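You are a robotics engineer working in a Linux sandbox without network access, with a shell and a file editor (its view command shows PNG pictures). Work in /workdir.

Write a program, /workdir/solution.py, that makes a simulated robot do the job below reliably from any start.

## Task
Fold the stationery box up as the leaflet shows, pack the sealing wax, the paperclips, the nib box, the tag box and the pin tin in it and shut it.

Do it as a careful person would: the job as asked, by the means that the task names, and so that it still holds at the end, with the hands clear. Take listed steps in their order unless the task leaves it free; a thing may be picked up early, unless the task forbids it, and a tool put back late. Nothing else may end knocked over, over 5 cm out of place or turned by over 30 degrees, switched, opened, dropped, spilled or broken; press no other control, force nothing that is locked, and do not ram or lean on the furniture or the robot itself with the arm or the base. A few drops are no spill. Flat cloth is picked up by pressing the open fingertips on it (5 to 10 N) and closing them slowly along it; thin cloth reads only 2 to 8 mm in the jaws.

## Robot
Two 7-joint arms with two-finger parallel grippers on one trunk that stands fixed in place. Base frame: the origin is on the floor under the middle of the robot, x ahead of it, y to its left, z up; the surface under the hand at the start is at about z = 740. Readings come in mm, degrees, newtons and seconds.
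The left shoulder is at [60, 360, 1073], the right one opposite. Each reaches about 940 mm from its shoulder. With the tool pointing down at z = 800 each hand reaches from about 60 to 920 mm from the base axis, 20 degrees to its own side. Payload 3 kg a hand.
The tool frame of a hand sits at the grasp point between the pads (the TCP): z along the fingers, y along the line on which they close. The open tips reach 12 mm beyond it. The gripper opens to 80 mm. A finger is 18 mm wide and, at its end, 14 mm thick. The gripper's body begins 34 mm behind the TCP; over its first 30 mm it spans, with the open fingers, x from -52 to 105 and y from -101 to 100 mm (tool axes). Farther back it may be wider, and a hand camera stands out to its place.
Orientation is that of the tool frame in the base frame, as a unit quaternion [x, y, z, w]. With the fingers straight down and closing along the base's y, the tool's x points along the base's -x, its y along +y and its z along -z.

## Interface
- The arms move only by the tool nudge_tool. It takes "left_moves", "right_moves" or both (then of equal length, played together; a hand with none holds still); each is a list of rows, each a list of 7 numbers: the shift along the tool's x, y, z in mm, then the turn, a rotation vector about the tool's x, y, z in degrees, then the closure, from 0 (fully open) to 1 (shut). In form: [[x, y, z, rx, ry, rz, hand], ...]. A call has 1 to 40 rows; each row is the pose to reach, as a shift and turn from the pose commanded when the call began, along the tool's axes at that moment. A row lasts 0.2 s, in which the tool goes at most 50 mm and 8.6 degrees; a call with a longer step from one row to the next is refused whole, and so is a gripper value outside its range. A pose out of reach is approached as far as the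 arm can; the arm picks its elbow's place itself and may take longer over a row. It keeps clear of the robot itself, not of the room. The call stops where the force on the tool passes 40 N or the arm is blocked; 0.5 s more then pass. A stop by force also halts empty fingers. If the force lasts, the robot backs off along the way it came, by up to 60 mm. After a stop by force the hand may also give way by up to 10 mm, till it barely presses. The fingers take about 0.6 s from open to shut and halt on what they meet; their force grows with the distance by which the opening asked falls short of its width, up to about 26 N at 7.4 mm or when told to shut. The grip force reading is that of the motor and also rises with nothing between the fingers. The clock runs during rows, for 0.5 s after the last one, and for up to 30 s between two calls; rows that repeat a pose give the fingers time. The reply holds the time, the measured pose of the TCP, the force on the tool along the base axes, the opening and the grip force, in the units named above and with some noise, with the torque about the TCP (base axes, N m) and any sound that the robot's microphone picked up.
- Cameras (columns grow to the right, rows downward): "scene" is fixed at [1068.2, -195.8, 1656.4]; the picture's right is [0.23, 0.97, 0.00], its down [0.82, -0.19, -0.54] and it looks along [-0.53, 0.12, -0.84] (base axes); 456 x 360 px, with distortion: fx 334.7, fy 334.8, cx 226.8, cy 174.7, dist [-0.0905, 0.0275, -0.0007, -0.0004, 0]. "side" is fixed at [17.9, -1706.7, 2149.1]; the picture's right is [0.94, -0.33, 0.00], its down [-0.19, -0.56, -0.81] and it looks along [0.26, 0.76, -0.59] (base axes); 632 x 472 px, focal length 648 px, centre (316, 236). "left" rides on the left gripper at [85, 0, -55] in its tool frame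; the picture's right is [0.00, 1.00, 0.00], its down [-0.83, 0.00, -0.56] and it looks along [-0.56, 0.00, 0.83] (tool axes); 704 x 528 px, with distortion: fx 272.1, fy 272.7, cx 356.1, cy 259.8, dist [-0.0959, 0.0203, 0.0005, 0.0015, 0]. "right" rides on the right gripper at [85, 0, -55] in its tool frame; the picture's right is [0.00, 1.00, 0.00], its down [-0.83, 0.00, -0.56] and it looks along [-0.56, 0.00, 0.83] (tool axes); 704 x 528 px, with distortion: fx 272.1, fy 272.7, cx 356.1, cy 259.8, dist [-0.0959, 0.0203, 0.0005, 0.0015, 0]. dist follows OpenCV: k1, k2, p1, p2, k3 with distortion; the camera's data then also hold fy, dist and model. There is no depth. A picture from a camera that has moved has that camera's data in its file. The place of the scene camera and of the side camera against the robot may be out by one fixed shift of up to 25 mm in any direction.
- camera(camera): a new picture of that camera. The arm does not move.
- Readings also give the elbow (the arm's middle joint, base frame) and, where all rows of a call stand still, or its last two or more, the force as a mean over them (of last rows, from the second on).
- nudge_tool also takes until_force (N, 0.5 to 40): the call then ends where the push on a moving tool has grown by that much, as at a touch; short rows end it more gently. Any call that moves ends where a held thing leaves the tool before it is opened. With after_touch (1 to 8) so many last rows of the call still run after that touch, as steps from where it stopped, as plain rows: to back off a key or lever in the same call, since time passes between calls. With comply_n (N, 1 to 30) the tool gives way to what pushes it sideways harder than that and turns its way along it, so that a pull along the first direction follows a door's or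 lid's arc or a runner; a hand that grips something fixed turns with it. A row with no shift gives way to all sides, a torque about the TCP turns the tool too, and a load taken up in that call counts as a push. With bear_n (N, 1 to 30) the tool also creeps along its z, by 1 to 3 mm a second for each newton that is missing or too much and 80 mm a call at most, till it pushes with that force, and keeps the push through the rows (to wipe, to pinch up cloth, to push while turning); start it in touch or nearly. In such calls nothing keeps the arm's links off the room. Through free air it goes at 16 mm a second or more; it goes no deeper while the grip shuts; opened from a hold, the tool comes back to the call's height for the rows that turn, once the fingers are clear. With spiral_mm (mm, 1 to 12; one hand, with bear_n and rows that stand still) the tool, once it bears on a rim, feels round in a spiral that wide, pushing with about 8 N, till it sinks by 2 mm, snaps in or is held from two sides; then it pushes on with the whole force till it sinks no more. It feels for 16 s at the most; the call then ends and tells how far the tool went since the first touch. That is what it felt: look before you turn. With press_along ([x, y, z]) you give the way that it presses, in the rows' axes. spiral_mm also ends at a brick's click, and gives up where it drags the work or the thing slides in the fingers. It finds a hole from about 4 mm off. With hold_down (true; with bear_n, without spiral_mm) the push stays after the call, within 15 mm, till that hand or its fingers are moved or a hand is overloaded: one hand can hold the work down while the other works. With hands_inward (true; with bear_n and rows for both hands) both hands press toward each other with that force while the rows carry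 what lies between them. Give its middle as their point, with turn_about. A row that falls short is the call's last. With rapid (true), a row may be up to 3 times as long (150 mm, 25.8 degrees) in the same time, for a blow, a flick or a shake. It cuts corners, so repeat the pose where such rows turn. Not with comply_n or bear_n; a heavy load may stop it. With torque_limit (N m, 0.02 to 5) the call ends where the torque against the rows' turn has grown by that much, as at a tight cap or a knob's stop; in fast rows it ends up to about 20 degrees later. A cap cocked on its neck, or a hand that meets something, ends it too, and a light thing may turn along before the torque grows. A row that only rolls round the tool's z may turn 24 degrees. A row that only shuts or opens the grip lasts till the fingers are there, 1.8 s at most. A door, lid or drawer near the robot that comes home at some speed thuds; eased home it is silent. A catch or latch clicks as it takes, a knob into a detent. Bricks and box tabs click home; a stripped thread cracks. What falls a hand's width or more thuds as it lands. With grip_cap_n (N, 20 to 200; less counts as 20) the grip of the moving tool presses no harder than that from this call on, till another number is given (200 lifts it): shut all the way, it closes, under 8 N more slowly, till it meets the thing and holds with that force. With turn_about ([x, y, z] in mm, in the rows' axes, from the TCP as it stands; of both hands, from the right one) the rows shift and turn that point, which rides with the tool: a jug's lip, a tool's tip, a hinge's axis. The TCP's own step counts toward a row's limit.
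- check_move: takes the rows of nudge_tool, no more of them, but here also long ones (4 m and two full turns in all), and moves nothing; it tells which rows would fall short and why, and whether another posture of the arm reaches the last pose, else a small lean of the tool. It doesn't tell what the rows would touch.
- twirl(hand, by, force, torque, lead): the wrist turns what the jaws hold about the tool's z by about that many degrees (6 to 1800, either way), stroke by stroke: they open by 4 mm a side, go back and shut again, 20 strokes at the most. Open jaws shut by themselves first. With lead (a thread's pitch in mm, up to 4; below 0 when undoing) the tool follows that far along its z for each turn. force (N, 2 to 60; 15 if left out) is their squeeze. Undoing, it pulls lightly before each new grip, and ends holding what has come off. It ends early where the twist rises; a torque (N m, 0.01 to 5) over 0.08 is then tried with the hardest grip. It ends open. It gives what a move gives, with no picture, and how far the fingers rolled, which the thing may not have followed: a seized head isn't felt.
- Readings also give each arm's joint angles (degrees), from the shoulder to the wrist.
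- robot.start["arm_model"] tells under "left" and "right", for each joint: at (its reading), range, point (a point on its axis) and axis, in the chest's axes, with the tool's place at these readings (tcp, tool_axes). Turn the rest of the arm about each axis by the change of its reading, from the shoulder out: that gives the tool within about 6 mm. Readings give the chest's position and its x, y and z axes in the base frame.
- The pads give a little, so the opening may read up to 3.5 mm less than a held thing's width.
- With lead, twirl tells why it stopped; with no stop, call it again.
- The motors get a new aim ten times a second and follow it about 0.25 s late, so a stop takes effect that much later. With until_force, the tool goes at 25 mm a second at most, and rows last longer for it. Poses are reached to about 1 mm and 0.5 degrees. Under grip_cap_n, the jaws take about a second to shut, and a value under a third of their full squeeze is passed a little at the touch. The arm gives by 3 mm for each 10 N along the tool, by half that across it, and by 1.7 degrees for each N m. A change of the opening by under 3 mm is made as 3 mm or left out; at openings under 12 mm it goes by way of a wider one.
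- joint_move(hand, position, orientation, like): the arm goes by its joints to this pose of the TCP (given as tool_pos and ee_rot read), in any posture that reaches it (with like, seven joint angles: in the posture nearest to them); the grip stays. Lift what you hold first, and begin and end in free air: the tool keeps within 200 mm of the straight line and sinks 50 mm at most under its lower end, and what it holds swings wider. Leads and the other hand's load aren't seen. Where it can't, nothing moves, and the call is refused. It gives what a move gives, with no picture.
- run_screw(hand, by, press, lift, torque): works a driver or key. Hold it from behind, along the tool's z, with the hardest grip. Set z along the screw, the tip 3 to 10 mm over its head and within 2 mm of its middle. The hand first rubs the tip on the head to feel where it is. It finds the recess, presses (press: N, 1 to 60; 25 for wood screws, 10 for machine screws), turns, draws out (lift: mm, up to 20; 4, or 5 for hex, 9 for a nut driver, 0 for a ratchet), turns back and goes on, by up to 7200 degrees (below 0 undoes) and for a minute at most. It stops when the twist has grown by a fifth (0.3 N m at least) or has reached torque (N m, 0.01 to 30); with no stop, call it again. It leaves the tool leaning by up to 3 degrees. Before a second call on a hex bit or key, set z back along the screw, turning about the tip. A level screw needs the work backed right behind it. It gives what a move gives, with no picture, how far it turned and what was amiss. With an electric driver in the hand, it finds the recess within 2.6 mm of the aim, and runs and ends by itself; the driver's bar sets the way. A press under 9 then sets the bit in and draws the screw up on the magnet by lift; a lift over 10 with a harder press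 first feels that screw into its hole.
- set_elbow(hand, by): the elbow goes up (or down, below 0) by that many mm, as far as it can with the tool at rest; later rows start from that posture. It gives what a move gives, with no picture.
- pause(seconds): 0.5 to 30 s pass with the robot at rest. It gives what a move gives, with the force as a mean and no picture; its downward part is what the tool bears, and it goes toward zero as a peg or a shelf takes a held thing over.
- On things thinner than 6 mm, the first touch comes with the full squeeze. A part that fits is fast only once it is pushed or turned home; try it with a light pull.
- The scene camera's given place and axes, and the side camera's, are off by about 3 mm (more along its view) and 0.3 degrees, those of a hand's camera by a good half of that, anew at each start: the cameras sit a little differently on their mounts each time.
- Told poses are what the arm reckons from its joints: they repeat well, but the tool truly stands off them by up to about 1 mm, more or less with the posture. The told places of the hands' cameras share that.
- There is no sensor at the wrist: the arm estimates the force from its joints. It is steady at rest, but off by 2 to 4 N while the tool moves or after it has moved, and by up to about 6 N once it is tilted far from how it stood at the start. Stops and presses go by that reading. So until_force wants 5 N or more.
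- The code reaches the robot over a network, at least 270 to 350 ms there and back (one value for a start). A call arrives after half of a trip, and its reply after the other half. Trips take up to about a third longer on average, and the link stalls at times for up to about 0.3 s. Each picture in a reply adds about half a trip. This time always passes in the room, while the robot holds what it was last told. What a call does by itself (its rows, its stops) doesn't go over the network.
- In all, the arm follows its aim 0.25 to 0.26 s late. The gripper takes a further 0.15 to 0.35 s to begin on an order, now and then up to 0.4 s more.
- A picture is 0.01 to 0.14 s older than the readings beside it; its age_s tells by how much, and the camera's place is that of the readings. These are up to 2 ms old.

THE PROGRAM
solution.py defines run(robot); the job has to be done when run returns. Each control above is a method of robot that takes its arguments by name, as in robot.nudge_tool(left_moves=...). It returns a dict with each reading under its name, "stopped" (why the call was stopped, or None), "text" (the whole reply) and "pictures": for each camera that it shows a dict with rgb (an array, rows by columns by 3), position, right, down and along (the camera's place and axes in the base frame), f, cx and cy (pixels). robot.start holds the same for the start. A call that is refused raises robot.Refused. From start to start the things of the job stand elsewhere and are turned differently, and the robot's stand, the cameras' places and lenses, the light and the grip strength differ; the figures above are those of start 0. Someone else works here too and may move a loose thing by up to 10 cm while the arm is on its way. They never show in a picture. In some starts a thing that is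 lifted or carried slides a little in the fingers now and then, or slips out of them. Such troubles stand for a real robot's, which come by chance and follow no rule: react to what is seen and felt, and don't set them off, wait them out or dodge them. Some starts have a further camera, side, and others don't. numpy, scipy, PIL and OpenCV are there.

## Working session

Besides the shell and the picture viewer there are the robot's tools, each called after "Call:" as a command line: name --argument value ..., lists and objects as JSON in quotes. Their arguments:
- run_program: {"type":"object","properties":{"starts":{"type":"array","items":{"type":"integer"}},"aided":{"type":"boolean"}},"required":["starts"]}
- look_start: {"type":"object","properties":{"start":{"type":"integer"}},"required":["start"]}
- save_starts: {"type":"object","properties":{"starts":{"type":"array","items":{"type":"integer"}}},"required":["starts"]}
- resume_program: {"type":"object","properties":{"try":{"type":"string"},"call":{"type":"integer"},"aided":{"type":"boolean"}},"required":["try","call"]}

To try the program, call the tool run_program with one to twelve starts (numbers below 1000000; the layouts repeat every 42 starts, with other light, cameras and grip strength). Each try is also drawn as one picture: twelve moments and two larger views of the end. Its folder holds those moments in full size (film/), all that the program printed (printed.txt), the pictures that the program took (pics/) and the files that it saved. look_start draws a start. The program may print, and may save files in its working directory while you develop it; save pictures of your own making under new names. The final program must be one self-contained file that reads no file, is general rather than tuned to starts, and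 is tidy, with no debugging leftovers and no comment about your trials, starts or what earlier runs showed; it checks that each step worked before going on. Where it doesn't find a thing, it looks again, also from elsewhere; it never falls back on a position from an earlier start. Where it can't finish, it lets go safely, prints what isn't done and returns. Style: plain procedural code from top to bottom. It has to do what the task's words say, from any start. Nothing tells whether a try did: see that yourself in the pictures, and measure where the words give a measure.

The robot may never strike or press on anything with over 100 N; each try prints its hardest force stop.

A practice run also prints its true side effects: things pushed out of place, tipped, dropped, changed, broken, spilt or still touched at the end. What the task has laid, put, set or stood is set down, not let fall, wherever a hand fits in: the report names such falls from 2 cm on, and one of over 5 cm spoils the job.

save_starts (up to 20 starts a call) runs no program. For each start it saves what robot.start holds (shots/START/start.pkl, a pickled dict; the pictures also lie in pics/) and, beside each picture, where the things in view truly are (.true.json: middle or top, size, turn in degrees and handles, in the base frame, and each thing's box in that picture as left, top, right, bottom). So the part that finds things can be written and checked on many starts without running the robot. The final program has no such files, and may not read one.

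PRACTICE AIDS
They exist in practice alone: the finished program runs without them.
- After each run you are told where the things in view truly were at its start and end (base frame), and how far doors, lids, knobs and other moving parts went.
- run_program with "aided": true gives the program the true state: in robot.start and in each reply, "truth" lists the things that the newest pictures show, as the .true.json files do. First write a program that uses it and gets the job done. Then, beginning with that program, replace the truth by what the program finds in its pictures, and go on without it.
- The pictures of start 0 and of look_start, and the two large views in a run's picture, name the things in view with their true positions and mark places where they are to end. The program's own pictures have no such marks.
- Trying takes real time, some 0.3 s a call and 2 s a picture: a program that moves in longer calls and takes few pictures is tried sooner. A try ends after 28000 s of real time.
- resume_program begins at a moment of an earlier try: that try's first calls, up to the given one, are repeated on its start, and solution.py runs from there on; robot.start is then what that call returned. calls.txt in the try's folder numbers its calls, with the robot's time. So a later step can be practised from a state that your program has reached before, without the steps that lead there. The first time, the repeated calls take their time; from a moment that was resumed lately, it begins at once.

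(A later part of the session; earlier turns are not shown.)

```bash
cd /workdir; d=$(ls -d runs/* | tail -1); cat $d/printed.txt; python3 -c "
import cv2,numpy as np,glob
f=sorted(glob.glob('$d/pics/*right.png'))[1:]
a=[cv2.imread(x)[::-1,::-1] for x in f]
cv2.imwrite('pics/b.png',np.vstack([np.hstack(a[:2]),np.hstack(a[2:])]))
"
```

```text
right None [549.9, -119.9, 1000.2] [0.625, -0.625, -0.331, -0.331] [21.4, 4.5, -8.3, 131.9, 73.1, 58.0, -127.4]
left None [549.9, 59.4, 939.5] [0.0, 1.0, 0.001, 0.002] [24.1, 14.1, 7.7, 121.1, -2.9, 44.9, 33.6]
left None [550.1, 60.3, 940.7] [0.707, 0.707, -0.002, -0.001] [13.6, 14.7, 18.3, 120.7, -6.0, 45.6, -54.5]
left None [550.2, 10.2, 924.8] [0.706, 0.708, 0.0, 0.001] [17.6, 20.5, 18.7, 115.2, -8.9, 45.5, -48.4]
left None [550.3, 60.1, 940.0] [0.706, 0.708, -0.001, 0.002] [13.4, 14.7, 18.5, 121.0, -6.4, 45.1, -54.1]
left None [550.3, 60.0, 940.1] [0.002, 1.0, 0.003, -0.002] [23.5, 14.3, 8.2, 120.6, -3.0, 45.7, 33.4]
left None [549.5, 20.2, 925.3] [-0.707, 0.708, 0.0, -0.001] [53.4, 19.6, -19.4, 116.6, 9.2, 45.2, 118.4]
left None [549.9, 20.1, 924.8] [-0.706, 0.708, 0.0, -0.001] [53.3, 19.7, -19.3, 116.5, 9.3, 45.2, 118.3]
```

View /workdir/pics/b.png

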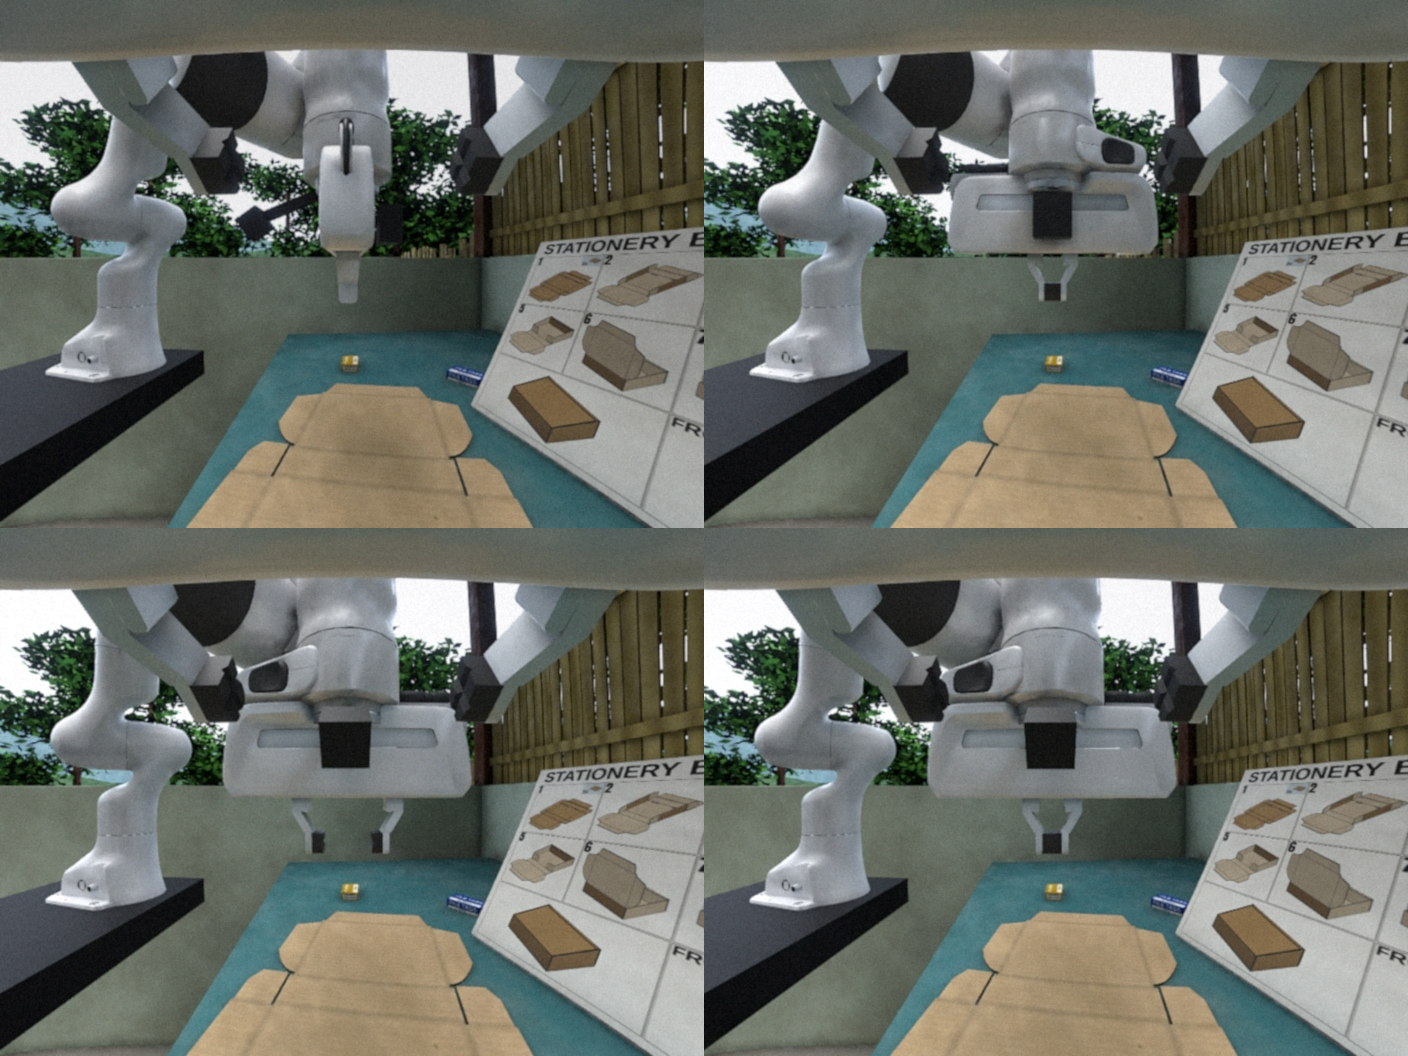

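```bash
cd /workdir; cat > lib.py <<'E'
import numpy as np, cv2, json
from scipy.spatial.transform import Rotation as Rot
S={}
DOWN=np.diag([-1.,1,-1])
def rx(a): return Rot.from_euler('x',a,degrees=True).as_matrix()
def ry(a): return Rot.from_euler('y',a,degrees=True).as_matrix()
def rz(a): return Rot.from_euler('z',a,degrees=True).as_matrix()
def V(*a): return np.array(a,float)
def meas(h): return np.array(S['r'][h+'_tool_pos'],float), Rot.from_quat(S['r'][h+'_ee_rot']).as_matrix()
def force(h): return np.array(S['r'][h+'_force'],float)
def sync(h): S['cmd'][h]=meas(h)
def begin(robot):
    S['robot']=robot; S['r']=robot.start
    if 'left_tool_pos' not in S['r']: S['r']=robot.pause(seconds=0.5)
    S['cmd']={h:meas(h) for h in('left','right')}
    S['g']={h:(1. if S['r'][h+'_grip_width']<2 else round(1-S['r'][h+'_grip_width']/80,3)) for h in('left','right')}
    S['truth']={}; keep(robot.start)
def keep(r):
    for t in r.get('truth',[]) or []: S['truth'][t['name'].replace('stationery box ','')]=t
def rows_of(h,path,step,turn):
    p0,R0=S['cmd'][h]; out=[]
    for p,R,*g in path:
        w=Rot.from_matrix(R@R0.T).as_rotvec()
        n=int(max(1,np.ceil(np.linalg.norm(p-p0)/step),np.ceil(np.degrees(np.linalg.norm(w))/turn)))
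        gg=g[0] if g else (out[-1][2] if out else S['g'][h])
        out+=[(p0+(p-p0)*k/n,Rot.from_rotvec(w*k/n).as_matrix()@R0,gg) for k in range(1,n+1)]
        p0,R0=p,R
    return out
def move(paths,step=40,turn=7.5,settle=0,**kw):
    rows={h:rows_of(h,p,step,turn) for h,p in paths.items()}
    n=max(len(v) for v in rows.values())+settle
    for v in rows.values(): v+=[v[-1]]*(n-len(v))
    for a in range(0,n,40):
        args={}
        for h,v in rows.items():
            p0,R0=S['cmd'][h]
            args[h+'_moves']=[[*map(float,R0.T@(p-p0)),*map(float,Rot.from_matrix(R0.T@R).as_rotvec(degrees=True)),float(g)] for p,R,g in v[a:a+40]]
        r=S['r']=S['robot'].nudge_tool(**args,**kw)
        for h,v in rows.items():
            p,R,g=v[a:a+40][-1]; S['cmd'][h]=(p,R); S['g'][h]=g
            if r['stopped'] or 'bear_n' in kw: sync(h)
        extra=[l for l in r['text'].split('\n') if l.split(':')[0] not in KNOWN]
        if extra: print('   !',r['t'],extra)
        if r['stopped']: return r['stopped']
KNOWN={h+k for h in('left','right') for k in('_tool_pos','_ee_rot','_force','_moment','_grip_width','_grip_force','_joint angles','_elbow'," joints allow a turn about the tool's z of")}|{'t','chest position','chest axes'}
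def snap(c):
    r=S['robot'].camera(camera=c); keep(r); S['last_truth']=r.get('truth'); return r['pictures'][c]
def angles(tr=None):
    tr=tr if tr is not None else S['r'].get('truth',[])
    o=[]
    for t in tr or []:
        n=t['name'].replace('stationery box ','')
        if 'now' in t: o.append(''.join(w[0] for w in n.split())+('p' if n=='lid flap' else '')+f"={t['now']:.0f}")
        elif n=='stationery box': o.append(f"box={t['centre']},{t['yaw']},tilt{t['tilt']}")
    return ' '.join(sorted(o))
def setbox(x,y,yaw): S['B']=(V(x,y,740),rz(yaw))
def W(p): return S['B'][0]+S['B'][1]@np.array(p,float)
def tip(p,R,off=(0,0,12)):
    R=S['B'][1]@R
    return W(p)-R@np.array(off,float),R
def show(tag,*hs):
    s=f"{S['r']['t']:.1f} {tag}"
    for h in hs:
        p,R=meas(h); c,B=S['B']
        s+=f" | {h[0]} tip {np.round(B.T@(p+12*R[:,2]-c),1)} err {np.round(B.T@(p-S['cmd'][h][0]),1)} F {np.round(B.T@force(h),1)} w {S['r'][h+'_grip_width']}"
    print(s,'|',angles())
E
cat > exp.py <<'E'
def run(robot):
    begin(robot); setbox(555.7,-34.7,-8.3)
    H,Wk='left','right'
    RH=rx(-15)@ry(15)@DOWN
    RW=DOWN
    move({H:[(*tip((40,40,30),RH),1)],Wk:[(*tip((-162,-40,120),RW),1)]},settle=2); show('above',H,Wk)
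    move({H:[tip((40,40,-5),RH)]},step=5,until_force=6); show('touch',H)
    p,R=meas(H)
    move({H:[(p-V(0,0,4),R)]},settle=2); show('press',H)
    move({Wk:[tip((-162,-40,12),RW)]},settle=2); show('W above',Wk)
    snap('right'); print(angles(S['last_truth']))
    move({Wk:[tip((-162,-40,-5),RW)]},step=2,until_force=5); show('W touch',Wk)
    move({Wk:[tip((-162,-40,0.5),RW)]},settle=2); show('W hover',Wk)
    move({Wk:[tip((-148,-40,0.5),RW)]},step=2,until_force=6); show('W edge',H,Wk)
    x0=(S['B'][1].T@(meas(Wk)[0]-S['B'][0]))[0]+9
    for a0,a1 in((0,10),(10,20),(20,40),(40,60)):
        path=[]
        for a in np.linspace(a0,a1,5)[1:]:
            r=48.0-max(0,a-20)*0.15
            path.append(tip((x0+48.5-r*np.cos(np.radians(a))-9,-40,0.5+r*np.sin(np.radians(a))),RW))
        move({Wk:path},settle=1); show(f'arc {a1}',H,Wk)
    snap('right'); print(angles(S['last_truth']))
    for a in (75,90,105,120,130):
        q=np.radians(a)
        move({Wk:[tip((-96.5-38*np.cos(q)-1.4*np.sin(q)-9,-40,1.4+38*np.sin(q)-1.4*np.cos(q)),RW)]},step=8,settle=2); show(f'push {a}',H,Wk)
        move({Wk:[tip((-150,-40,35),RW)]},step=15,settle=2); show('back',Wk)
    snap('right'); print(angles(S['last_truth']))
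    S['r']=robot.pause(seconds=20); show('wait')
    snap('right'); print(angles(S['last_truth']))
E
cat > mk.sh <<'E'
#!/bin/bash
cat lib.py ${1:-exp.py} > solution.py
E
cat > last.sh <<'E'
#!/bin/bash
d=$(ls -d /workdir/runs/* | sort -V | tail -1); echo $d; cat $d/printed.txt
E
chmod +x mk.sh last.sh; ./mk.sh
```

```text
(no output)
```

Call:
run_program --starts '[0]' --aided true

```text
start 0: the program ran to its end; ended at 70 s after 26 calls; force stops 0; side effects: vr box is still touched; picture: runs/007_start0/film.png
truly, at the start (base frame, mm): stationery box middle [556.0, -35.0, 741.0], turned -8.0 degrees; sealing wax middle [571.0, -381.0, 749.0], turned -118.0 degrees; stationery box inside top [556.0, -33.0, 743.0], turned -8.0 degrees; paperclips middle [728.0, -227.0, 750.0], turned -100.0 degrees; nib box middle [554.0, 385.0, 749.0], turned 87.0 degrees; tag box middle [782.0, 302.0, 749.0], turned -51.0 degrees; pin tin middle [695.0, -416.0, 750.0], turned -120.0 degrees; stationery box lid middle [586.0, 169.0, 741.0], turned to 0.0 degrees (shut 90.0, open 0.0); stationery box back wall middle [571.0, 70.0, 741.0], turned to -0.0 degrees (shut 90.0, open 0.0); stationery box left lid wing middle [477.0, 188.0, 741.0], turned to 0.0 degrees (shut 90.0, open 0.0); stationery box left back ear middle [452.0, 87.0, 741.0], turned to 0.0 degrees (shut 90.0, open 0.0); stationery box inner wall middle [532.0, -193.0, 741.0], turned to 0.0 degrees (shut 90.0, open 0.0); stationery box lid flap middle [599.0, 264.0, 741.0], turned to 0.0 degrees (shut 90.0, open 0.0); stationery box wall top middle [536.0, -166.0, 741.0], turned to -0.0 degrees (shut 90.0, open 0.0); stationery box right lid wing middle [695.0, 156.0, 741.0],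 turned to 0.0 degrees (shut 90.0, open 0.0); stationery box right back ear middle [690.0, 52.0, 741.0], turned to 0.0 degrees (shut 90.0, open 0.0)
truly, at the end (base frame, mm): stationery box middle [559.0, -36.0, 741.0], turned -7.0 degrees; sealing wax middle [571.0, -381.0, 749.0], turned -118.0 degrees; stationery box inside top [559.0, -34.0, 743.0], turned -7.0 degrees; paperclips middle [728.0, -227.0, 750.0], turned -100.0 degrees; nib box middle [554.0, 385.0, 749.0], turned 87.0 degrees; tag box middle [782.0, 302.0, 749.0], turned -51.0 degrees; pin tin middle [695.0, -416.0, 750.0], turned -120.0 degrees; stationery box left side middle [439.0, -22.0, 742.0], turned to 1.3 degrees (shut 90.0, open 0.0); stationery box back wall middle [572.0, 69.0, 741.0], turned to 0.0 degrees (shut 90.0, open 0.0); stationery box left front ear middle [426.0, -128.0, 742.0], turned to 0.0 degrees (shut 90.0, open 0.0); stationery box right side middle [679.0, -51.0, 742.0], turned to 0.1 degrees (shut 90.0, open 0.0); stationery box right back ear middle [691.0, 54.0, 742.0], turned to 0.0 degrees (shut 90.0, open 0.0); stationery box left back ear middle [452.0, 83.0, 742.0], turned to 0.0 degrees (shut 90.0, open 0.0); stationery box front wall middle [546.0, -141.0, 742.0], turned to -0.0 degrees (shut 90.0, open 0.0); stationery box lid middle [584.0, 169.0, 741.0], turned to -0.0 degrees (shut 90.0, open 0.0); stationery box right front ear middle [666.0, -157.0, 742.0], turned to -0.0 degrees (shut 90.0, open 0.0)
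truly, parts that move: stationery box lid turns from 90 (shut) to 0 (open) degrees: 0 at the start, 0 to 0 on the way, -0 at the end; stationery box back wall turns from 90 (shut) to 0 (open) degrees: -0 at the start, -0 to -0 on the way, 0 at the end; stationery box left lid wing turns from 90 (shut) to 0 (open) degrees: 0 at the start, 0 to 0 on the way, 0 at the end; stationery box left back ear turns from 90 (shut) to 0 (open) degrees: 0 at the start, 0 to 0 on the way, 0 at the end; stationery box inner wall turns from 90 (shut) to 0 (open) degrees: 0 at the start, 0 to 0 on the way, -0 at the end; stationery box lid flap turns from 90 (shut) to 0 (open) degrees: 0 at the start, 0 to 0 on the way, 0 at the end; stationery box wall top turns from 90 (shut) to 0 (open) degrees: -0 at the start, -0 to -0 on the way, -0 at the end; stationery box right lid wing turns from 90 (shut) to 0 (open) degrees: 0 at the start, 0 to 0 on the way, 0 at the end
.   -40.9   39.4] err [-0.1 -1.   0. ] F [ 2.1 -0.3 -0.5] w 0.0 | box=[559.0, -36.0, 741.0],-7.0,tilt0 bw=0 fw=0 l=-0 lbe=0 lfe=0 ls=1 rbe=0 rs=0 wt=-0
   ! 31.7 ['left_mean force: [2.18, 0.35, 3.25]', 'right_mean force: [1.28, -0.24, 0.19]']
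31.7 back | r tip [-149.6  -41.2   35.2] err [ 0.4 -1.2  0.2] F [ 1.3 -0.3  0.2] w 0.0 | box=[559.0, -36.0, 741.0],-7.0,tilt0 bw=0 fw=0 l=-0 lbe=0 lfe=0 ls=1 rbe=0 rfe=0 rs=0
   ! 34.4 ['left_mean force: [1.91, 0.3, 3.28]', 'right_mean force: [1.04, -0.88, 0.61]']
34.4 push 105 | l tip [40.7 40.6  7.7] err [ 0.  -0.1  3.2] F [1.9 0.5 3.2] w 0.0 | r tip [-96.5 -40.5  38.4] err [ 0.5 -0.6 -0.1] F [ 0.9 -1.   0.6] w 0.0 | box=[559.0, -36.0, 741.0],-7.0,tilt0 bw=0 fw=-0 iw=-0 lbe=0 lfe=0 ls=1 rbe=0 rs=0 wt=-0
   ! 36.6 ['left_mean force: [2.0, 0.24, 3.25]', 'right_mean force: [1.54, 1.07, -1.5]']
36.6 back | r tip [-149.6  -40.6   34.8] err [ 0.4 -0.6 -0.2] F [ 1.2  1.5 -2.3] w 0.0 | box=[559.0, -36.0, 741.0],-7.0,tilt0 bw=0 fw=-0 l=-0 lbe=0 lfe=0 ls=1 rbe=0 rfe=0 rs=0
   ! 39.6 ['left_mean force: [1.8, 0.21, 3.26]', 'right_mean force: [1.25, -0.78, 0.87]']
39.6 push 120 | l tip [40.7 40.6  7.7] err [ 0.  -0.1  3.2] F [1.9 0.4 3.2] w 0.0 | r tip [-87.  -41.2  34.6] err [ 0.6 -1.2 -0.4] F [ 1.1 -0.4  0.5] w 0.0 | box=[559.0, -36.0, 741.0],-7.0,tilt0 bw=0 fw=-0 iw=-0 lbe=0 lfe=0 ls=1 rbe=0 rs=0 wt=-0
   ! 41.9 ['left_mean force: [1.56, 0.22, 3.24]', 'right_mean force: [1.72, -0.38, 0.21]']
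41.9 back | r tip [-149.9  -40.6   34.9] err [ 0.1 -0.7 -0.1] F [ 2.  -0.2  0.3] w 0.0 | box=[559.0, -36.0, 741.0],-7.0,tilt0 bw=0 fw=-0 l=-0 lbe=0 lfe=0 ls=1 rbe=0 rfe=0 rs=0
   ! 45.0 ['left_mean force: [1.58, 0.16, 3.18]', 'right_mean force: [1.77, -0.62, 0.52]']
45.0 push 130 | l tip [40.7 40.6  7.7] err [ 0.  -0.1  3.2] F [1.6 0.4 3.2] w 0.0 | r tip [-81.6 -40.4  31.7] err [ 0.5 -0.4  0.3] F [ 1.8 -0.3  0.6] w 0.0 | box=[559.0, -36.0, 741.0],-7.0,tilt0 bw=0 fw=-0 iw=-0 lbe=0 lfe=0 ls=1 rbe=0 rs=0 wt=-0
   ! 47.3 ['left_mean force: [1.65, 0.38, 2.91]', 'right_mean force: [0.9, -0.33, 0.39]']
47.3 back | r tip [-149.7  -40.6   34.9] err [ 0.3 -0.6 -0.1] F [ 1.4 -0.7  0.7] w 0.0 | box=[559.0, -36.0, 741.0],-7.0,tilt0 bw=0 fw=-0 l=-0 lbe=0 lfe=0 ls=1 rbe=0 rfe=0 rs=0
box=[559.0, -36.0, 741.0],-7.0,tilt0 bw=0 fw=-0 l=-0 lbe=0 lfe=0 ls=1 rbe=0 rfe=0 rs=0
68.8 wait | box=[559.0, -36.0, 741.0],-7.0,tilt0 bw=0 fw=-0 l=-0 lbe=0 lfe=0 ls=1 rbe=0 rfe=-0 rs=0
box=[559.0, -36.0, 741.0],-7.0,tilt0 bw=0 fw=-0 l=-0 lbe=0 lfe=0 ls=1 rbe=0 rfe=-0 rs=0
```

```bash
cd /workdir; ./last.sh | grep -v "mean force.*mean force.*\]'\]$" | head -16 | cut -c1-330;  ./last.sh | grep '!' | head -5 | cut -c1-400
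```

```text
/workdir/runs/007_start0
3.0 above | l tip [39.7 40.5 29.8] err [-0.3  0.5 -0.2] F [-0.6  0.2  0.4] w 0.0 | r tip [-162.3  -39.4  120.3] err [-0.3  0.6  0.3] F [ 1.7 -0.4  0.3] w 0.0 | box=[556.0, -35.0, 741.0],-8.0,tilt0 bw=-0 fw=-0 l=0 lbe=0 lfe=-0 ls=0 rbe=0 rfe=-0 rs=0
   ! 5.3 ["stopped in row 7 (left hand): the force on the tool changed by as much as was asked; the commanded pose now lies on the row's line, as far along as the tool got"]
5.3 touch | l tip [40.7 40.6  8.5] err [0. 0. 0.] F [0.9 0.5 2.4] w 0.0 | box=[556.0, -35.0, 741.0],-8.0,tilt0 bw=-0 fw=0 l=0 lbe=0 lfe=0 ls=0 rbe=0 rfe=0 rs=0
6.8 press | l tip [40.5 40.8  7. ] err [-0.2  0.2  2.5] F [-1.7  0.5  8.5] w 0.0 | box=[556.0, -35.0, 741.0],-8.0,tilt0 bw=0 fw=0 l=-0 lbe=0 lfe=0 ls=0 rbe=0 rfe=0 rs=0
8.7 W above | r tip [-162.   -40.2   11.8] err [-0.1 -0.2 -0.2] F [ 1.8 -0.5 -0.8] w 0.0 | box=[556.0, -35.0, 741.0],-8.0,tilt0 bw=0 fw=0 l=-0 lbe=0 lfe=0 ls=0 rbe=0 rfe=0 rs=0
box=[556.0, -35.0, 741.0],-8.0,tilt0 bw=0 fw=0 l=-0 lbe=0 lfe=0 ls=0 rbe=0 rfe=0 rs=0
   ! 11.8 ["stopped in row 8 (right hand): the force on the tool changed by as much as was asked; the commanded pose now lies on the row's line, as far along as the tool got"]
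11.8 W touch | r tip [-162.1  -38.8    0.3] err [0. 0. 0.] F [-0.2 -0.3  0.4] w 0.0 | box=[556.0, -35.0, 741.0],-8.0,tilt0 bw=0 fw=0 l=-0 lbe=0 lfe=0 ls=0 rbe=0 rfe=0 rs=0
13.3 W hover | r tip [-161.4  -40.5    0.6] err [ 0.6 -0.5  0.1] F [ 1.4  0.  -0.3] w 0.0 | box=[556.0, -35.0, 741.0],-8.0,tilt0 bw=0 fw=0 l=-0 lbe=0 lfe=0 ls=0 rbe=0 rfe=0 rs=0
15.8 W edge | l tip [42.  41.3  8.4] err [1.2 0.6 3.9] F [3.7 1.  2.9] w 0.0 | r tip [-149.1  -40.5    0.3] err [-1.1 -0.5 -0.2] F [-2.6 -1.2  1.2] w 0.0 | box=[559.0, -35.0, 742.0],-7.0,tilt0 bw=0 fw=0 l=-0 lbe=0 lfe=0 ls=-0 rbe=0 rfe=0 rs=0
17.7 arc 10 | l tip [40.9 40.7  7.8] err [0.2 0.  3.3] F [2.9 0.7 3.2] w 0.0 | r tip [-147.7  -40.1    8.8] err [ 0.1 -0.1 -0. ] F [ 2.1 -1.2 -0.8] w 0.0 | box=[559.0, -36.0, 741.0],-7.0,tilt0 bw=0 fw=0 l=-0 lbe=0 lfe=0 ls=1 rbe=0 rfe=0 rs=0
19.6 arc 20 | l tip [40.8 40.6  7.7] err [ 0.1 -0.1  3.2] F [2.7 0.7 3.2] w 0.0 | r tip [-145.5  -40.    16. ] err [ 0.2 -0.  -0.9] F [ 1.1 -0.2 -0.3] w 0.0 | box=[559.0, -36.0, 741.0],-7.0,tilt0 bw=0 fw=0 l=-0 lbe=0 lfe=0 ls=1 rbe=0 rfe=0 rs=0
21.5 arc 40 | l tip [40.8 40.6  7.7] err [ 0.1 -0.1  3.2] F [2.6 0.8 3.3] w 0.0 | r tip [-135.3  -40.5   29.7] err [-0.3 -0.6  0.3] F [ 0.7  0.4 -0.5] w 0.0 | box=[559.0, -36.0, 741.0],-7.0,tilt0 bw=0 fw=0 l=-0 lbe=0 lfe=0 ls=1 rbe=0 rfe=0 rs=0
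23.4 arc 60 | l tip [40.7 40.6  7.7] err [ 0.  -0.1  3.2] F [2.5 0.8 3.3] w 0.0 | r tip [-121.2  -40.9   36.7] err [ 0.3 -0.9 -0.2] F [ 2.4 -0.1  0.5] w 0.0 | box=[559.0, -36.0, 741.0],-7.0,tilt0 bw=0 fw=0 l=-0 lbe=0 lfe=0 ls=1 rbe=0 rs=0 wt=0
box=[559.0, -36.0, 741.0],-7.0,tilt0 bw=0 fw=0 l=-0 lbe=0 lfe=0 ls=1 rbe=0 rs=0 wt=0
   ! 3.0 ['left_mean force: [0.18, 0.35, 0.35]', 'right_mean force: [1.37, 0.02, -0.02]']
   ! 5.3 ["stopped in row 7 (left hand): the force on the tool changed by as much as was asked; the commanded pose now lies on the row's line, as far along as the tool got"]
   ! 6.8 ['left_mean force: [-1.67, 0.78, 8.5]', 'right_mean force: [1.23, -0.8, 0.57]']
   ! 8.7 ['left_mean force: [0.17, 0.81, 7.19]', 'right_mean force: [2.15, -0.16, -0.99]']
   ! 11.8 ["stopped in row 8 (right hand): the force on the tool changed by as much as was asked; the commanded pose now lies on the row's line, as far along as the tool got"]
```

```bash
cd /workdir; python3 - <<'E'
s=open('lib.py').read()
s=s.replace("S={}\n","S={}\ndef print(*a):\n    with open('log.txt','a') as f: f.write(' '.join(map(str,a))+'\\n')\n")
s=s.replace("'_force','_moment'","'_force','_mean force','_moment'")
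s=s.replace("if extra: print('   !',r['t'],extra)","if extra: print('   !',r['t'],[e.split('; the commanded')[0][:200] for e in extra])")
s=s.replace("""    print(s,'|',angles())""","""    print(s,'|',angles())
np.set_printoptions(suppress=True,linewidth=200,formatter={'float_kind':lambda x:f'{x:.1f}'})""")
s=s.replace("""if 'now' in t: o.append(""","""if 'now' in t and abs(t['now'])>=0.5: o.append(""")
open('lib.py','w').write(s)
E
sed -i 's/printed.txt/log.txt/' last.sh
cat > exp.py <<'E'
def run(robot):
    begin(robot); setbox(555.7,-34.7,-8.3)
    H,Wk='left','right'
    RH=ry(15)@DOWN
    RW=DOWN
    move({H:[(*tip((40,10,30),RH),0)],Wk:[(*tip((-162,-20,120),RW),1)]},settle=2); show('above',H,Wk)
    move({H:[tip((40,10,-5),RH)]},step=5,until_force=6); show('touch',H)
    p,R=meas(H)
    move({H:[(p-V(0,0,7),R)]},settle=2); show('press',H)
    move({Wk:[tip((-162,-20,12),RW)]},settle=2); show('W above',Wk)
    snap('right')
    move({Wk:[tip((-162,-20,0.7),RW)]},settle=2); show('W hover',Wk)
    move({Wk:[tip((-148,-20,0.7),RW)]},step=1,until_force=7); show('W edge',H,Wk)
    x0=(S['B'][1].T@(meas(Wk)[0]-S['B'][0]))[0]+9
    for a0,a1 in((0,3),(3,10),(10,20),(20,40),(40,60)):
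        path=[]
        for a in np.linspace(a0,a1,5)[1:]:
            r=47.5-max(0,a-20)*0.15
            path.append(tip((x0+48.5-r*np.cos(np.radians(a))-9,-20,0.7+r*np.sin(np.radians(a))),RW))
        move({Wk:path},settle=1); show(f'arc {a1}',H,Wk)
    snap('right')
    for a in (75,90,105,120,130):
        q=np.radians(a)
        move({Wk:[tip((-96.5-38*np.cos(q)-1.4*np.sin(q)-9,-20,1.4+38*np.sin(q)-1.4*np.cos(q)),RW)]},step=8,settle=2); show(f'push {a}',Wk)
        move({Wk:[tip((-150,-20,25),RW)]},step=15,settle=2); show('back')
    snap('right')
    S['r']=robot.pause(seconds=20); show('wait')
E
./mk.sh
```

```text
(no output)
```

Call:
run_program --starts '[0]' --aided true

```text
start 0: the program ran to its end; ended at 67 s after 25 calls; force stops 0; side effects: vr box is still touched; picture: runs/008_start0/film.png
truly, at the start (base frame, mm): stationery box middle [556.0, -35.0, 741.0], turned -8.0 degrees; sealing wax middle [571.0, -381.0, 749.0], turned -118.0 degrees; stationery box inside top [556.0, -33.0, 743.0], turned -8.0 degrees; paperclips middle [728.0, -227.0, 750.0], turned -100.0 degrees; nib box middle [554.0, 385.0, 749.0], turned 87.0 degrees; tag box middle [782.0, 302.0, 749.0], turned -51.0 degrees; pin tin middle [695.0, -416.0, 750.0], turned -120.0 degrees; stationery box lid middle [586.0, 169.0, 741.0], turned to 0.0 degrees (shut 90.0, open 0.0); stationery box back wall middle [571.0, 70.0, 741.0], turned to -0.0 degrees (shut 90.0, open 0.0); stationery box left lid wing middle [477.0, 188.0, 741.0], turned to 0.0 degrees (shut 90.0, open 0.0); stationery box left back ear middle [452.0, 87.0, 741.0], turned to 0.0 degrees (shut 90.0, open 0.0); stationery box inner wall middle [532.0, -193.0, 741.0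], turned to 0.0 degrees (shut 90.0, open 0.0); stationery box lid flap middle [599.0, 264.0, 741.0], turned to 0.0 degrees (shut 90.0, open 0.0); stationery box wall top middle [536.0, -166.0, 741.0], turned to -0.0 degrees (shut 90.0, open 0.0); stationery box right lid wing middle [695.0, 156.0, 741.0], turned to 0.0 degrees (shut 90.0, open 0.0); stationery box right back ear middle [690.0, 52.0, 741.0], turned to 0.0 degrees (shut 90.0, open 0.0)
truly, at the end (base frame, mm): stationery box middle [558.0, -36.0, 741.0], turned -8.0 degrees; sealing wax middle [571.0, -381.0, 749.0], turned -118.0 degrees; stationery box inside top [558.0, -34.0, 743.0], turned -8.0 degrees; paperclips middle [728.0, -227.0, 750.0], turned -100.0 degrees; nib box middle [554.0, 385.0, 749.0], turned 87.0 degrees; tag box middle [782.0, 302.0, 749.0], turned -51.0 degrees; pin tin middle [695.0, -416.0, 750.0], turned -120.0 degrees; stationery box right side middle [677.0, -54.0, 742.0], turned to 0.0 degrees (shut 90.0, open 0.0); stationery box left side middle [438.0, -19.0, 742.0], turned to 0.0 degrees (shut 90.0, open 0.0); stationery box back wall middle [573.0, 69.0, 741.0], turned to -0.0 degrees (shut 90.0, open 0.0); stationery box right back ear middle [692.0, 51.0, 742.0], turned to 0.0 degrees (shut 90.0, open 0.0); stationery box front wall middle [543.0, -141.0, 742.0], turned to 0.0 degrees (shut 90.0, open 0.0); stationery box left front ear middle [423.0, -125.0, 742.0], turned to -0.0 degrees (shut 90.0, open 0.0); stationery box right front ear middle [662.0, -160.0, 742.0], turned to -0.0 degrees (shut 90.0, open 0.0); stationery box wall top middle [539.0, -168.0, 742.0], turned to -0.0 degrees (shut 90.0, open 0.0); stationery box left back ear middle [454.0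, 85.0, 742.0], turned to 0.0 degrees (shut 90.0, open 0.0)
truly, parts that move: stationery box lid turns from 90 (shut) to 0 (open) degrees: 0 at the start, 0 to 0 on the way, 0 at the end; stationery box back wall turns from 90 (shut) to 0 (open) degrees: -0 at the start, -0 to -0 on the way, -0 at the end; stationery box left lid wing turns from 90 (shut) to 0 (open) degrees: 0 at the start, 0 to 0 on the way, 0 at the end; stationery box left back ear turns from 90 (shut) to 0 (open) degrees: 0 at the start, 0 to 0 on the way, 0 at the end; stationery box inner wall turns from 90 (shut) to 0 (open) degrees: 0 at the start, 0 to 0 on the way, -0 at the end; stationery box lid flap turns from 90 (shut) to 0 (open) degrees: 0 at the start, 0 to 0 on the way, 0 at the end; stationery box wall top turns from 90 (shut) to 0 (open) degrees: -0 at the start, -0 to -0 on the way, -0 at the end; stationery box right lid wing turns from 90 (shut) to 0 (open) degrees: 0 at the start, 0 to 0 on the way, 0 at the end
```

```bash
cd /workdir; ./last.sh
```

```text
/workdir/runs/008_start0
3.2 above | l tip [39.7 10.5 29.5] err [-0.3 0.5 -0.5] F [1.2 -1.0 0.6] w 80.0 | r tip [-162.2 -19.5 119.8] err [-0.2 0.5 -0.2] F [2.0 -0.6 -0.6] w 0.0 | box=[556.0, -35.0, 741.0],-8.0,tilt0
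   ! 5.5 ['stopped in row 7 (left hand): the force on the tool changed by as much as was asked']
5.5 touch | l tip [40.0 10.2 5.3] err [0.0 0.0 0.0] F [-0.3 0.2 1.5] w 80.0 | box=[556.0, -35.0, 741.0],-8.0,tilt0
7.1 press | l tip [41.2 9.9 4.9] err [1.2 -0.3 6.6] F [-4.8 3.6 15.0] w 80.0 | box=[557.0, -36.0, 741.0],-8.0,tilt0
8.9 W above | r tip [-162.5 -19.9 11.6] err [-0.5 0.1 -0.4] F [2.4 0.4 0.7] w 0.0 | box=[557.0, -36.0, 741.0],-8.0,tilt0
11.0 W hover | r tip [-162.9 -20.0 0.8] err [-0.9 -0.0 0.1] F [1.9 0.8 0.5] w 0.0 | box=[557.0, -36.0, 741.0],-8.0,tilt0
   ! 13.8 ['stopped in row 10 (right hand): the force on the tool changed by as much as was asked']
13.8 W edge | l tip [41.5 9.7 5.1] err [1.5 -0.5 6.8] F [0.7 -0.1 2.0] w 80.0 | r tip [-155.3 -20.4 0.5] err [0.0 0.0 0.0] F [2.1 -0.7 1.0] w 0.0 | box=[557.0, -36.0, 741.0],-8.0,tilt0
15.7 arc 3 | l tip [41.5 9.7 5.1] err [1.5 -0.5 6.8] F [0.6 -0.2 1.8] w 80.0 | r tip [-154.1 -19.6 3.5] err [0.1 0.5 0.3] F [1.5 -0.2 1.0] w 0.0 | box=[557.0, -36.0, 741.0],-8.0,tilt0
17.6 arc 10 | l tip [41.4 9.7 5.1] err [1.4 -0.5 6.8] F [0.4 -0.2 1.9] w 80.0 | r tip [-153.8 -19.7 8.8] err [-0.3 0.3 -0.1] F [1.7 -1.6 -0.9] w 0.0 | box=[557.0, -36.0, 741.0],-8.0,tilt0
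19.6 arc 20 | l tip [41.5 9.7 5.1] err [1.5 -0.5 6.8] F [0.6 -0.2 1.7] w 80.0 | r tip [-151.4 -19.7 17.0] err [-0.0 0.3 0.1] F [1.6 0.3 -0.6] w 0.0 | box=[557.0, -36.0, 741.0],-8.0,tilt0
21.8 arc 40 | l tip [41.5 9.7 5.1] err [1.5 -0.5 6.8] F [0.4 0.8 1.8] w 80.0 | r tip [-141.2 -19.8 29.4] err [-0.3 0.2 0.1] F [1.7 0.0 -0.3] w 0.0 | box=[557.0, -36.0, 741.0],-8.0,tilt0
   ! 22.9 ['right hand out of reach, approached as far as the arm can: row 1 (row 1: the arm would meet the other arm; short by 4.0 mm and 0.0 degrees)']
22.9 arc 60 | l tip [41.5 9.7 5.1] err [1.5 -0.5 6.8] F [0.3 0.8 1.7] w 80.0 | r tip [-141.3 -19.9 29.3] err [-13.8 0.1 -7.3] F [1.7 0.0 -0.4] w 0.0 | box=[557.0, -36.0, 741.0],-8.0,tilt0
   ! 24.6 ['right hand out of reach, approached as far as the arm can: row 1 (row 1: the arm would meet the other arm; short by 5.0 mm and 0.0 degrees)']
24.6 push 75 | r tip [-141.3 -19.8 29.3] err [-24.6 0.2 -8.4] F [1.5 -0.2 -0.3] w 0.0 | box=[557.0, -36.0, 741.0],-8.0,tilt0
26.5 back | box=[557.0, -36.0, 741.0],-8.0,tilt0
   ! 28.6 ['right hand out of reach, approached as far as the arm can: row 6 (row 6: the arm would meet the other arm; short by 10.0 mm and 0.0 degrees)']
28.6 push 90 | r tip [-141.4 -20.0 28.2] err [-34.5 -0.0 -11.2] F [1.5 -0.2 0.2] w 0.0 | box=[557.0, -36.0, 741.0],-8.0,tilt0
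30.7 back | box=[557.0, -36.0, 741.0],-8.0,tilt0
   ! 33.0 ['right hand out of reach, approached as far as the arm can: row 7 (row 7: the arm would meet the other arm; short by 9.0 mm and 0.0 degrees)']
33.0 push 105 | r tip [-139.3 -19.7 25.1] err [-42.3 0.3 -13.4] F [1.4 -0.7 0.3] w 0.0 | box=[558.0, -36.0, 741.0],-8.0,tilt0
35.1 back | box=[558.0, -36.0, 741.0],-8.0,tilt0
   ! 37.7 ['right hand out of reach, approached as far as the arm can: row 8 (row 8: the arm would meet the other arm; short by 8.0 mm and 0.0 degrees)']
37.7 push 120 | r tip [-137.8 -19.8 20.4] err [-50.1 0.2 -14.6] F [0.5 0.4 -0.2] w 0.0 | box=[558.0, -36.0, 741.0],-8.0,tilt0
40.1 back | box=[558.0, -36.0, 741.0],-8.0,tilt0
   ! 42.8 ['right hand out of reach, approached as far as the arm can: row 9 (row 9: the arm would meet the other arm; short by 4.0 mm and 0.0 degrees)']
42.8 push 130 | r tip [-136.8 -20.2 16.3] err [-54.7 -0.2 -15.1] F [1.9 0.1 -0.2] w 0.0 | box=[558.0, -36.0, 741.0],-8.0,tilt0
45.0 back | box=[558.0, -36.0, 741.0],-8.0,tilt0
66.6 wait | box=[558.0, -36.0, 741.0],-8.0,tilt0
```

```bash
cd /workdir; cat > exp.py <<'E'
def run(robot):
    begin(robot); setbox(555.7,-34.7,-8.3)
    H,Wk='left','right'
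    RH=rx(-20)@rz(-90)@DOWN
    RW=rx(15)@DOWN
    Y=-45
    off=(-9,-14,12)
    move({H:[(*tip((45,60,12),RH),0.2)],Wk:[(*tip((-153,Y,120),RW,off),1)]},settle=2); show('above',H,Wk)
    move({H:[S['cmd'][H]]*8},bear_n=20,hold_down=True); show('press',H)
    move({Wk:[tip((-153,Y,12),RW,off)]},settle=2); show('W above',H,Wk)
    snap('right')
    move({Wk:[tip((-153,Y,0.5),RW,off)]},settle=2); show('W hover',Wk)
    move({Wk:[tip((-139,Y,0.5),RW,off)]},step=1,until_force=7); show('W edge',H,Wk)
    x0=(S['B'][1].T@(meas(Wk)[0]-S['B'][0]))[0]+9
    for a0,a1 in((0,0),(0,3),(3,10),(10,20),(20,40),(40,60)):
        path=[]
        for a in np.linspace(a0,a1,5)[1:]:
            r=46.5-max(0,a-20)*0.15
            path.append(tip((x0+48.5-r*np.cos(np.radians(a)),Y,0.5+r*np.sin(np.radians(a))),RW,off))
        move({Wk:path},settle=1); show(f'arc {a1}',H,Wk)
    snap('right')
    for a in (75,90,105,120,130):
        q=np.radians(a)
        move({Wk:[tip((-96.5-38*np.cos(q)-1.4*np.sin(q),Y,1.4+38*np.sin(q)-1.4*np.cos(q)),RW,off)]},step=8,settle=2); show(f'push {a}',Wk)
        move({Wk:[tip((-140,Y,25),RW,off)]},step=15,settle=2); show('back')
    snap('right')
    S['r']=robot.pause(seconds=20); show('wait')
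E
./mk.sh
```

```text
(no output)
```

Call:
run_program --starts '[0]' --aided true

```text
start 0: the program ran to its end; ended at 72 s after 25 calls; force stops 0; side effects: vr box is still touched; picture: runs/009_start0/film.png
truly, at the start (base frame, mm): stationery box middle [556.0, -35.0, 741.0], turned -8.0 degrees; sealing wax middle [571.0, -381.0, 749.0], turned -118.0 degrees; stationery box inside top [556.0, -33.0, 743.0], turned -8.0 degrees; paperclips middle [728.0, -227.0, 750.0], turned -100.0 degrees; nib box middle [554.0, 385.0, 749.0], turned 87.0 degrees; tag box middle [782.0, 302.0, 749.0], turned -51.0 degrees; pin tin middle [695.0, -416.0, 750.0], turned -120.0 degrees; stationery box lid middle [586.0, 169.0, 741.0], turned to 0.0 degrees (shut 90.0, open 0.0); stationery box back wall middle [571.0, 70.0, 741.0], turned to -0.0 degrees (shut 90.0, open 0.0); stationery box left lid wing middle [477.0, 188.0, 741.0], turned to 0.0 degrees (shut 90.0, open 0.0); stationery box left back ear middle [452.0, 87.0, 741.0], turned to 0.0 degrees (shut 90.0, open 0.0); stationery box inner wall middle [532.0, -193.0, 741.0], turned to 0.0 degrees (shut 90.0, open 0.0); stationery box lid flap middle [599.0, 264.0, 741.0], turned to 0.0 degrees (shut 90.0, open 0.0); stationery box wall top middle [536.0, -166.0, 741.0], turned to -0.0 degrees (shut 90.0, open 0.0); stationery box right lid wing middle [695.0, 156.0, 741.0], turned to 0.0 degrees (shut 90.0, open 0.0); stationery box right back ear middle [690.0, 52.0, 741.0], turned to 0.0 degrees (shut 90.0, open 0.0)
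truly, at the end (base frame, mm): stationery box middle [559.0, -39.0, 741.0], turned -8.0 degrees; sealing wax middle [571.0, -381.0, 749.0], turned -118.0 degrees; stationery box inside top [559.0, -37.0, 743.0], turned -8.0 degrees; paperclips middle [728.0, -227.0, 750.0], turned -100.0 degrees; nib box middle [554.0, 385.0, 749.0], turned 87.0 degrees; tag box middle [782.0, 302.0, 749.0], turned -51.0 degrees; pin tin middle [695.0, -416.0, 750.0], turned -120.0 degrees; stationery box left side middle [439.0, -21.0, 742.0], turned to 0.0 degrees (shut 90.0, open 0.0); stationery box back wall middle [574.0, 66.0, 741.0], turned to 0.0 degrees (shut 90.0, open 0.0); stationery box right back ear middle [693.0, 48.0, 742.0], turned to 0.0 degrees (shut 90.0, open 0.0); stationery box left front ear middle [424.0, -128.0, 742.0], turned to 0.0 degrees (shut 90.0, open 0.0); stationery box right side middle [678.0, -56.0, 742.0], turned to 0.0 degrees (shut 90.0, open 0.0); stationery box left back ear middle [455.0, 83.0, 742.0], turned to 0.0 degrees (shut 90.0, open 0.0); stationery box lid middle [589.0, 165.0, 742.0], turned to -0.0 degrees (shut 90.0, open 0.0); stationery box right lid wing middle [698.0, 152.0, 741.0], turned to 0.0 degrees (shut 90.0, open 0.0); stationery box front wall middle [544.0, -144.0, 742.0], turned to -0.0 degrees (shut 90.0, open 0.0)
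truly, parts that move: stationery box lid turns from 90 (shut) to 0 (open) degrees: 0 at the start, 0 to 0 on the way, -0 at the end; stationery box back wall turns from 90 (shut) to 0 (open) degrees: -0 at the start, -0 to -0 on the way, 0 at the end; stationery box left lid wing turns from 90 (shut) to 0 (open) degrees: 0 at the start, 0 to 0 on the way, 0 at the end; stationery box left back ear turns from 90 (shut) to 0 (open) degrees: 0 at the start, 0 to 0 on the way, 0 at the end; stationery box inner wall turns from 90 (shut) to 0 (open) degrees: 0 at the start, 0 to 0 on the way, 0 at the end; stationery box lid flap turns from 90 (shut) to 0 (open) degrees: 0 at the start, 0 to 0 on the way, 0 at the end; stationery box wall top turns from 90 (shut) to 0 (open) degrees: -0 at the start, -0 to -0 on the way, -0 at the end; stationery box right lid wing turns from 90 (shut) to 0 (open) degrees: 0 at the start, 0 to 0 on the way, 0 at the end
```

```bash
cd /workdir; ./last.sh
```

```text
/workdir/runs/009_start0
4.0 above | l tip [45.2 60.3 12.1] err [0.2 0.3 0.1] F [-1.8 1.4 1.6] w 64.0 | r tip [-162.0 -31.4 123.7] err [-0.0 0.0 0.1] F [1.7 0.4 -1.0] w 0.0 | box=[556.0, -35.0, 741.0],-8.0,tilt0
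   ! 6.5 ['left_still pressing with: 20']
6.5 press | l tip [46.4 56.9 5.6] err [0.0 0.0 0.0] F [-5.5 6.4 18.6] w 64.3 | box=[557.0, -36.0, 741.0],-8.0,tilt0
   ! 8.5 ['left_still pressing with: 20']
8.5 W above | l tip [46.7 56.6 5.6] err [0.3 -0.3 0.0] F [-3.6 5.2 17.7] w 64.3 | r tip [-162.3 -31.5 15.5] err [-0.3 -0.0 -0.1] F [1.4 0.6 -0.9] w 0.0 | box=[557.0, -37.0, 741.0],-8.0,tilt0
   ! 10.6 ['left_still pressing with: 20']
10.6 W hover | r tip [-162.4 -31.2 4.1] err [-0.4 0.3 -0.0] F [1.8 0.5 -0.7] w 0.0 | box=[557.0, -37.0, 741.0],-8.0,tilt0
   ! 14.5 ['left_still pressing with: 20']
14.5 W edge | l tip [47.4 56.0 5.5] err [1.0 -0.9 -0.1] F [-2.8 4.3 18.7] w 64.3 | r tip [-150.1 -31.9 4.3] err [-2.1 -0.4 0.2] F [-2.9 -1.6 1.1] w 0.0 | box=[558.0, -37.0, 741.0],-8.0,tilt0
   ! 16.4 ['left_still pressing with: 20']
16.4 arc 0 | l tip [47.7 56.0 5.5] err [1.2 -0.9 -0.1] F [-2.2 4.1 18.7] w 64.3 | r tip [-149.9 -32.0 4.3] err [-1.8 -0.4 0.2] F [-2.3 -3.0 0.7] w 0.0 | box=[558.0, -37.0, 741.0],-8.0,tilt0
   ! 18.3 ['left_still pressing with: 20']
18.3 arc 3 | l tip [47.9 56.0 5.5] err [1.4 -0.9 -0.1] F [-1.8 4.0 18.5] w 64.3 | r tip [-149.9 -32.0 5.2] err [-1.9 -0.4 -1.3] F [-1.5 -2.6 -1.1] w 0.0 | box=[558.0, -37.0, 741.0],-8.0,tilt0 ls=2
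   ! 20.2 ['left_still pressing with: 20']
20.2 arc 10 | l tip [48.1 55.9 5.4] err [1.7 -1.0 -0.2] F [-2.0 4.9 18.6] w 64.3 | r tip [-149.1 -31.4 11.1] err [-1.7 0.1 -1.1] F [-1.1 -1.6 -3.3] w 0.0 | box=[558.0, -38.0, 741.0],-8.0,tilt0 ls=8
   ! 22.1 ['left_still pressing with: 20']
22.1 arc 20 | l tip [48.2 55.7 5.4] err [1.8 -1.2 -0.2] F [-1.8 4.4 18.7] w 64.3 | r tip [-145.3 -31.3 20.0] err [-0.0 0.2 -0.0] F [1.8 -0.4 -2.2] w 0.0 | box=[559.0, -38.0, 741.0],-8.0,tilt0
   ! 24.0 ['left_still pressing with: 20']
24.0 arc 40 | l tip [48.2 55.6 5.4] err [1.8 -1.3 -0.2] F [-1.8 4.2 18.8] w 64.3 | r tip [-134.8 -31.5 31.8] err [0.1 -0.0 -0.3] F [1.6 -1.5 -0.7] w 0.0 | box=[559.0, -38.0, 741.0],-8.0,tilt0
   ! 25.9 ['left_still pressing with: 20']
25.9 arc 60 | l tip [48.2 55.4 5.4] err [1.8 -1.5 -0.2] F [-2.5 5.0 19.2] w 64.3 | r tip [-122.0 -31.4 39.4] err [-0.1 0.1 0.2] F [1.3 -0.2 -0.2] w 0.0 | box=[559.0, -38.0, 741.0],-8.0,tilt0
   ! 28.0 ['left_still pressing with: 20']
28.0 push 75 | r tip [-117.0 -31.0 41.6] err [-0.3 0.5 0.2] F [0.1 0.8 -1.2] w 0.0 | box=[559.0, -38.0, 741.0],-8.0,tilt0
   ! 30.0 ['left_still pressing with: 20']
30.0 back | box=[559.0, -38.0, 741.0],-8.0,tilt0
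   ! 32.6 ['left_still pressing with: 20']
32.6 push 90 | r tip [-106.6 -31.3 43.1] err [0.2 0.2 0.1] F [1.7 -0.3 -1.0] w 0.0 | box=[559.0, -38.0, 741.0],-8.0,tilt0
   ! 34.5 ['left_still pressing with: 20']
34.5 back | box=[559.0, -38.0, 741.0],-8.0,tilt0
   ! 37.3 ['left_still pressing with: 20']
37.3 push 105 | r tip [-97.6 -31.2 42.3] err [-0.7 0.3 0.2] F [0.5 -0.2 -0.6] w 0.0 | box=[559.0, -39.0, 741.0],-8.0,tilt0
   ! 39.3 ['left_still pressing with: 20']
39.3 back | box=[559.0, -39.0, 741.0],-8.0,tilt0
   ! 42.3 ['left_still pressing with: 20']
42.3 push 120 | r tip [-87.8 -31.7 38.8] err [-0.1 -0.2 0.2] F [2.8 0.6 -0.3] w 0.0 | box=[559.0, -39.0, 741.0],-8.0,tilt0
   ! 44.6 ['left_still pressing with: 20']
44.6 back | box=[559.0, -39.0, 741.0],-8.0,tilt0
   ! 47.7 ['left_still pressing with: 20']
47.7 push 130 | r tip [-82.5 -31.3 35.4] err [-0.4 0.2 0.4] F [2.1 -1.0 -0.4] w 0.0 | box=[559.0, -39.0, 741.0],-8.0,tilt0
   ! 50.0 ['left_still pressing with: 20']
50.0 back | box=[559.0, -39.0, 741.0],-8.0,tilt0
71.6 wait | box=[559.0, -39.0, 741.0],-8.0,tilt0
```

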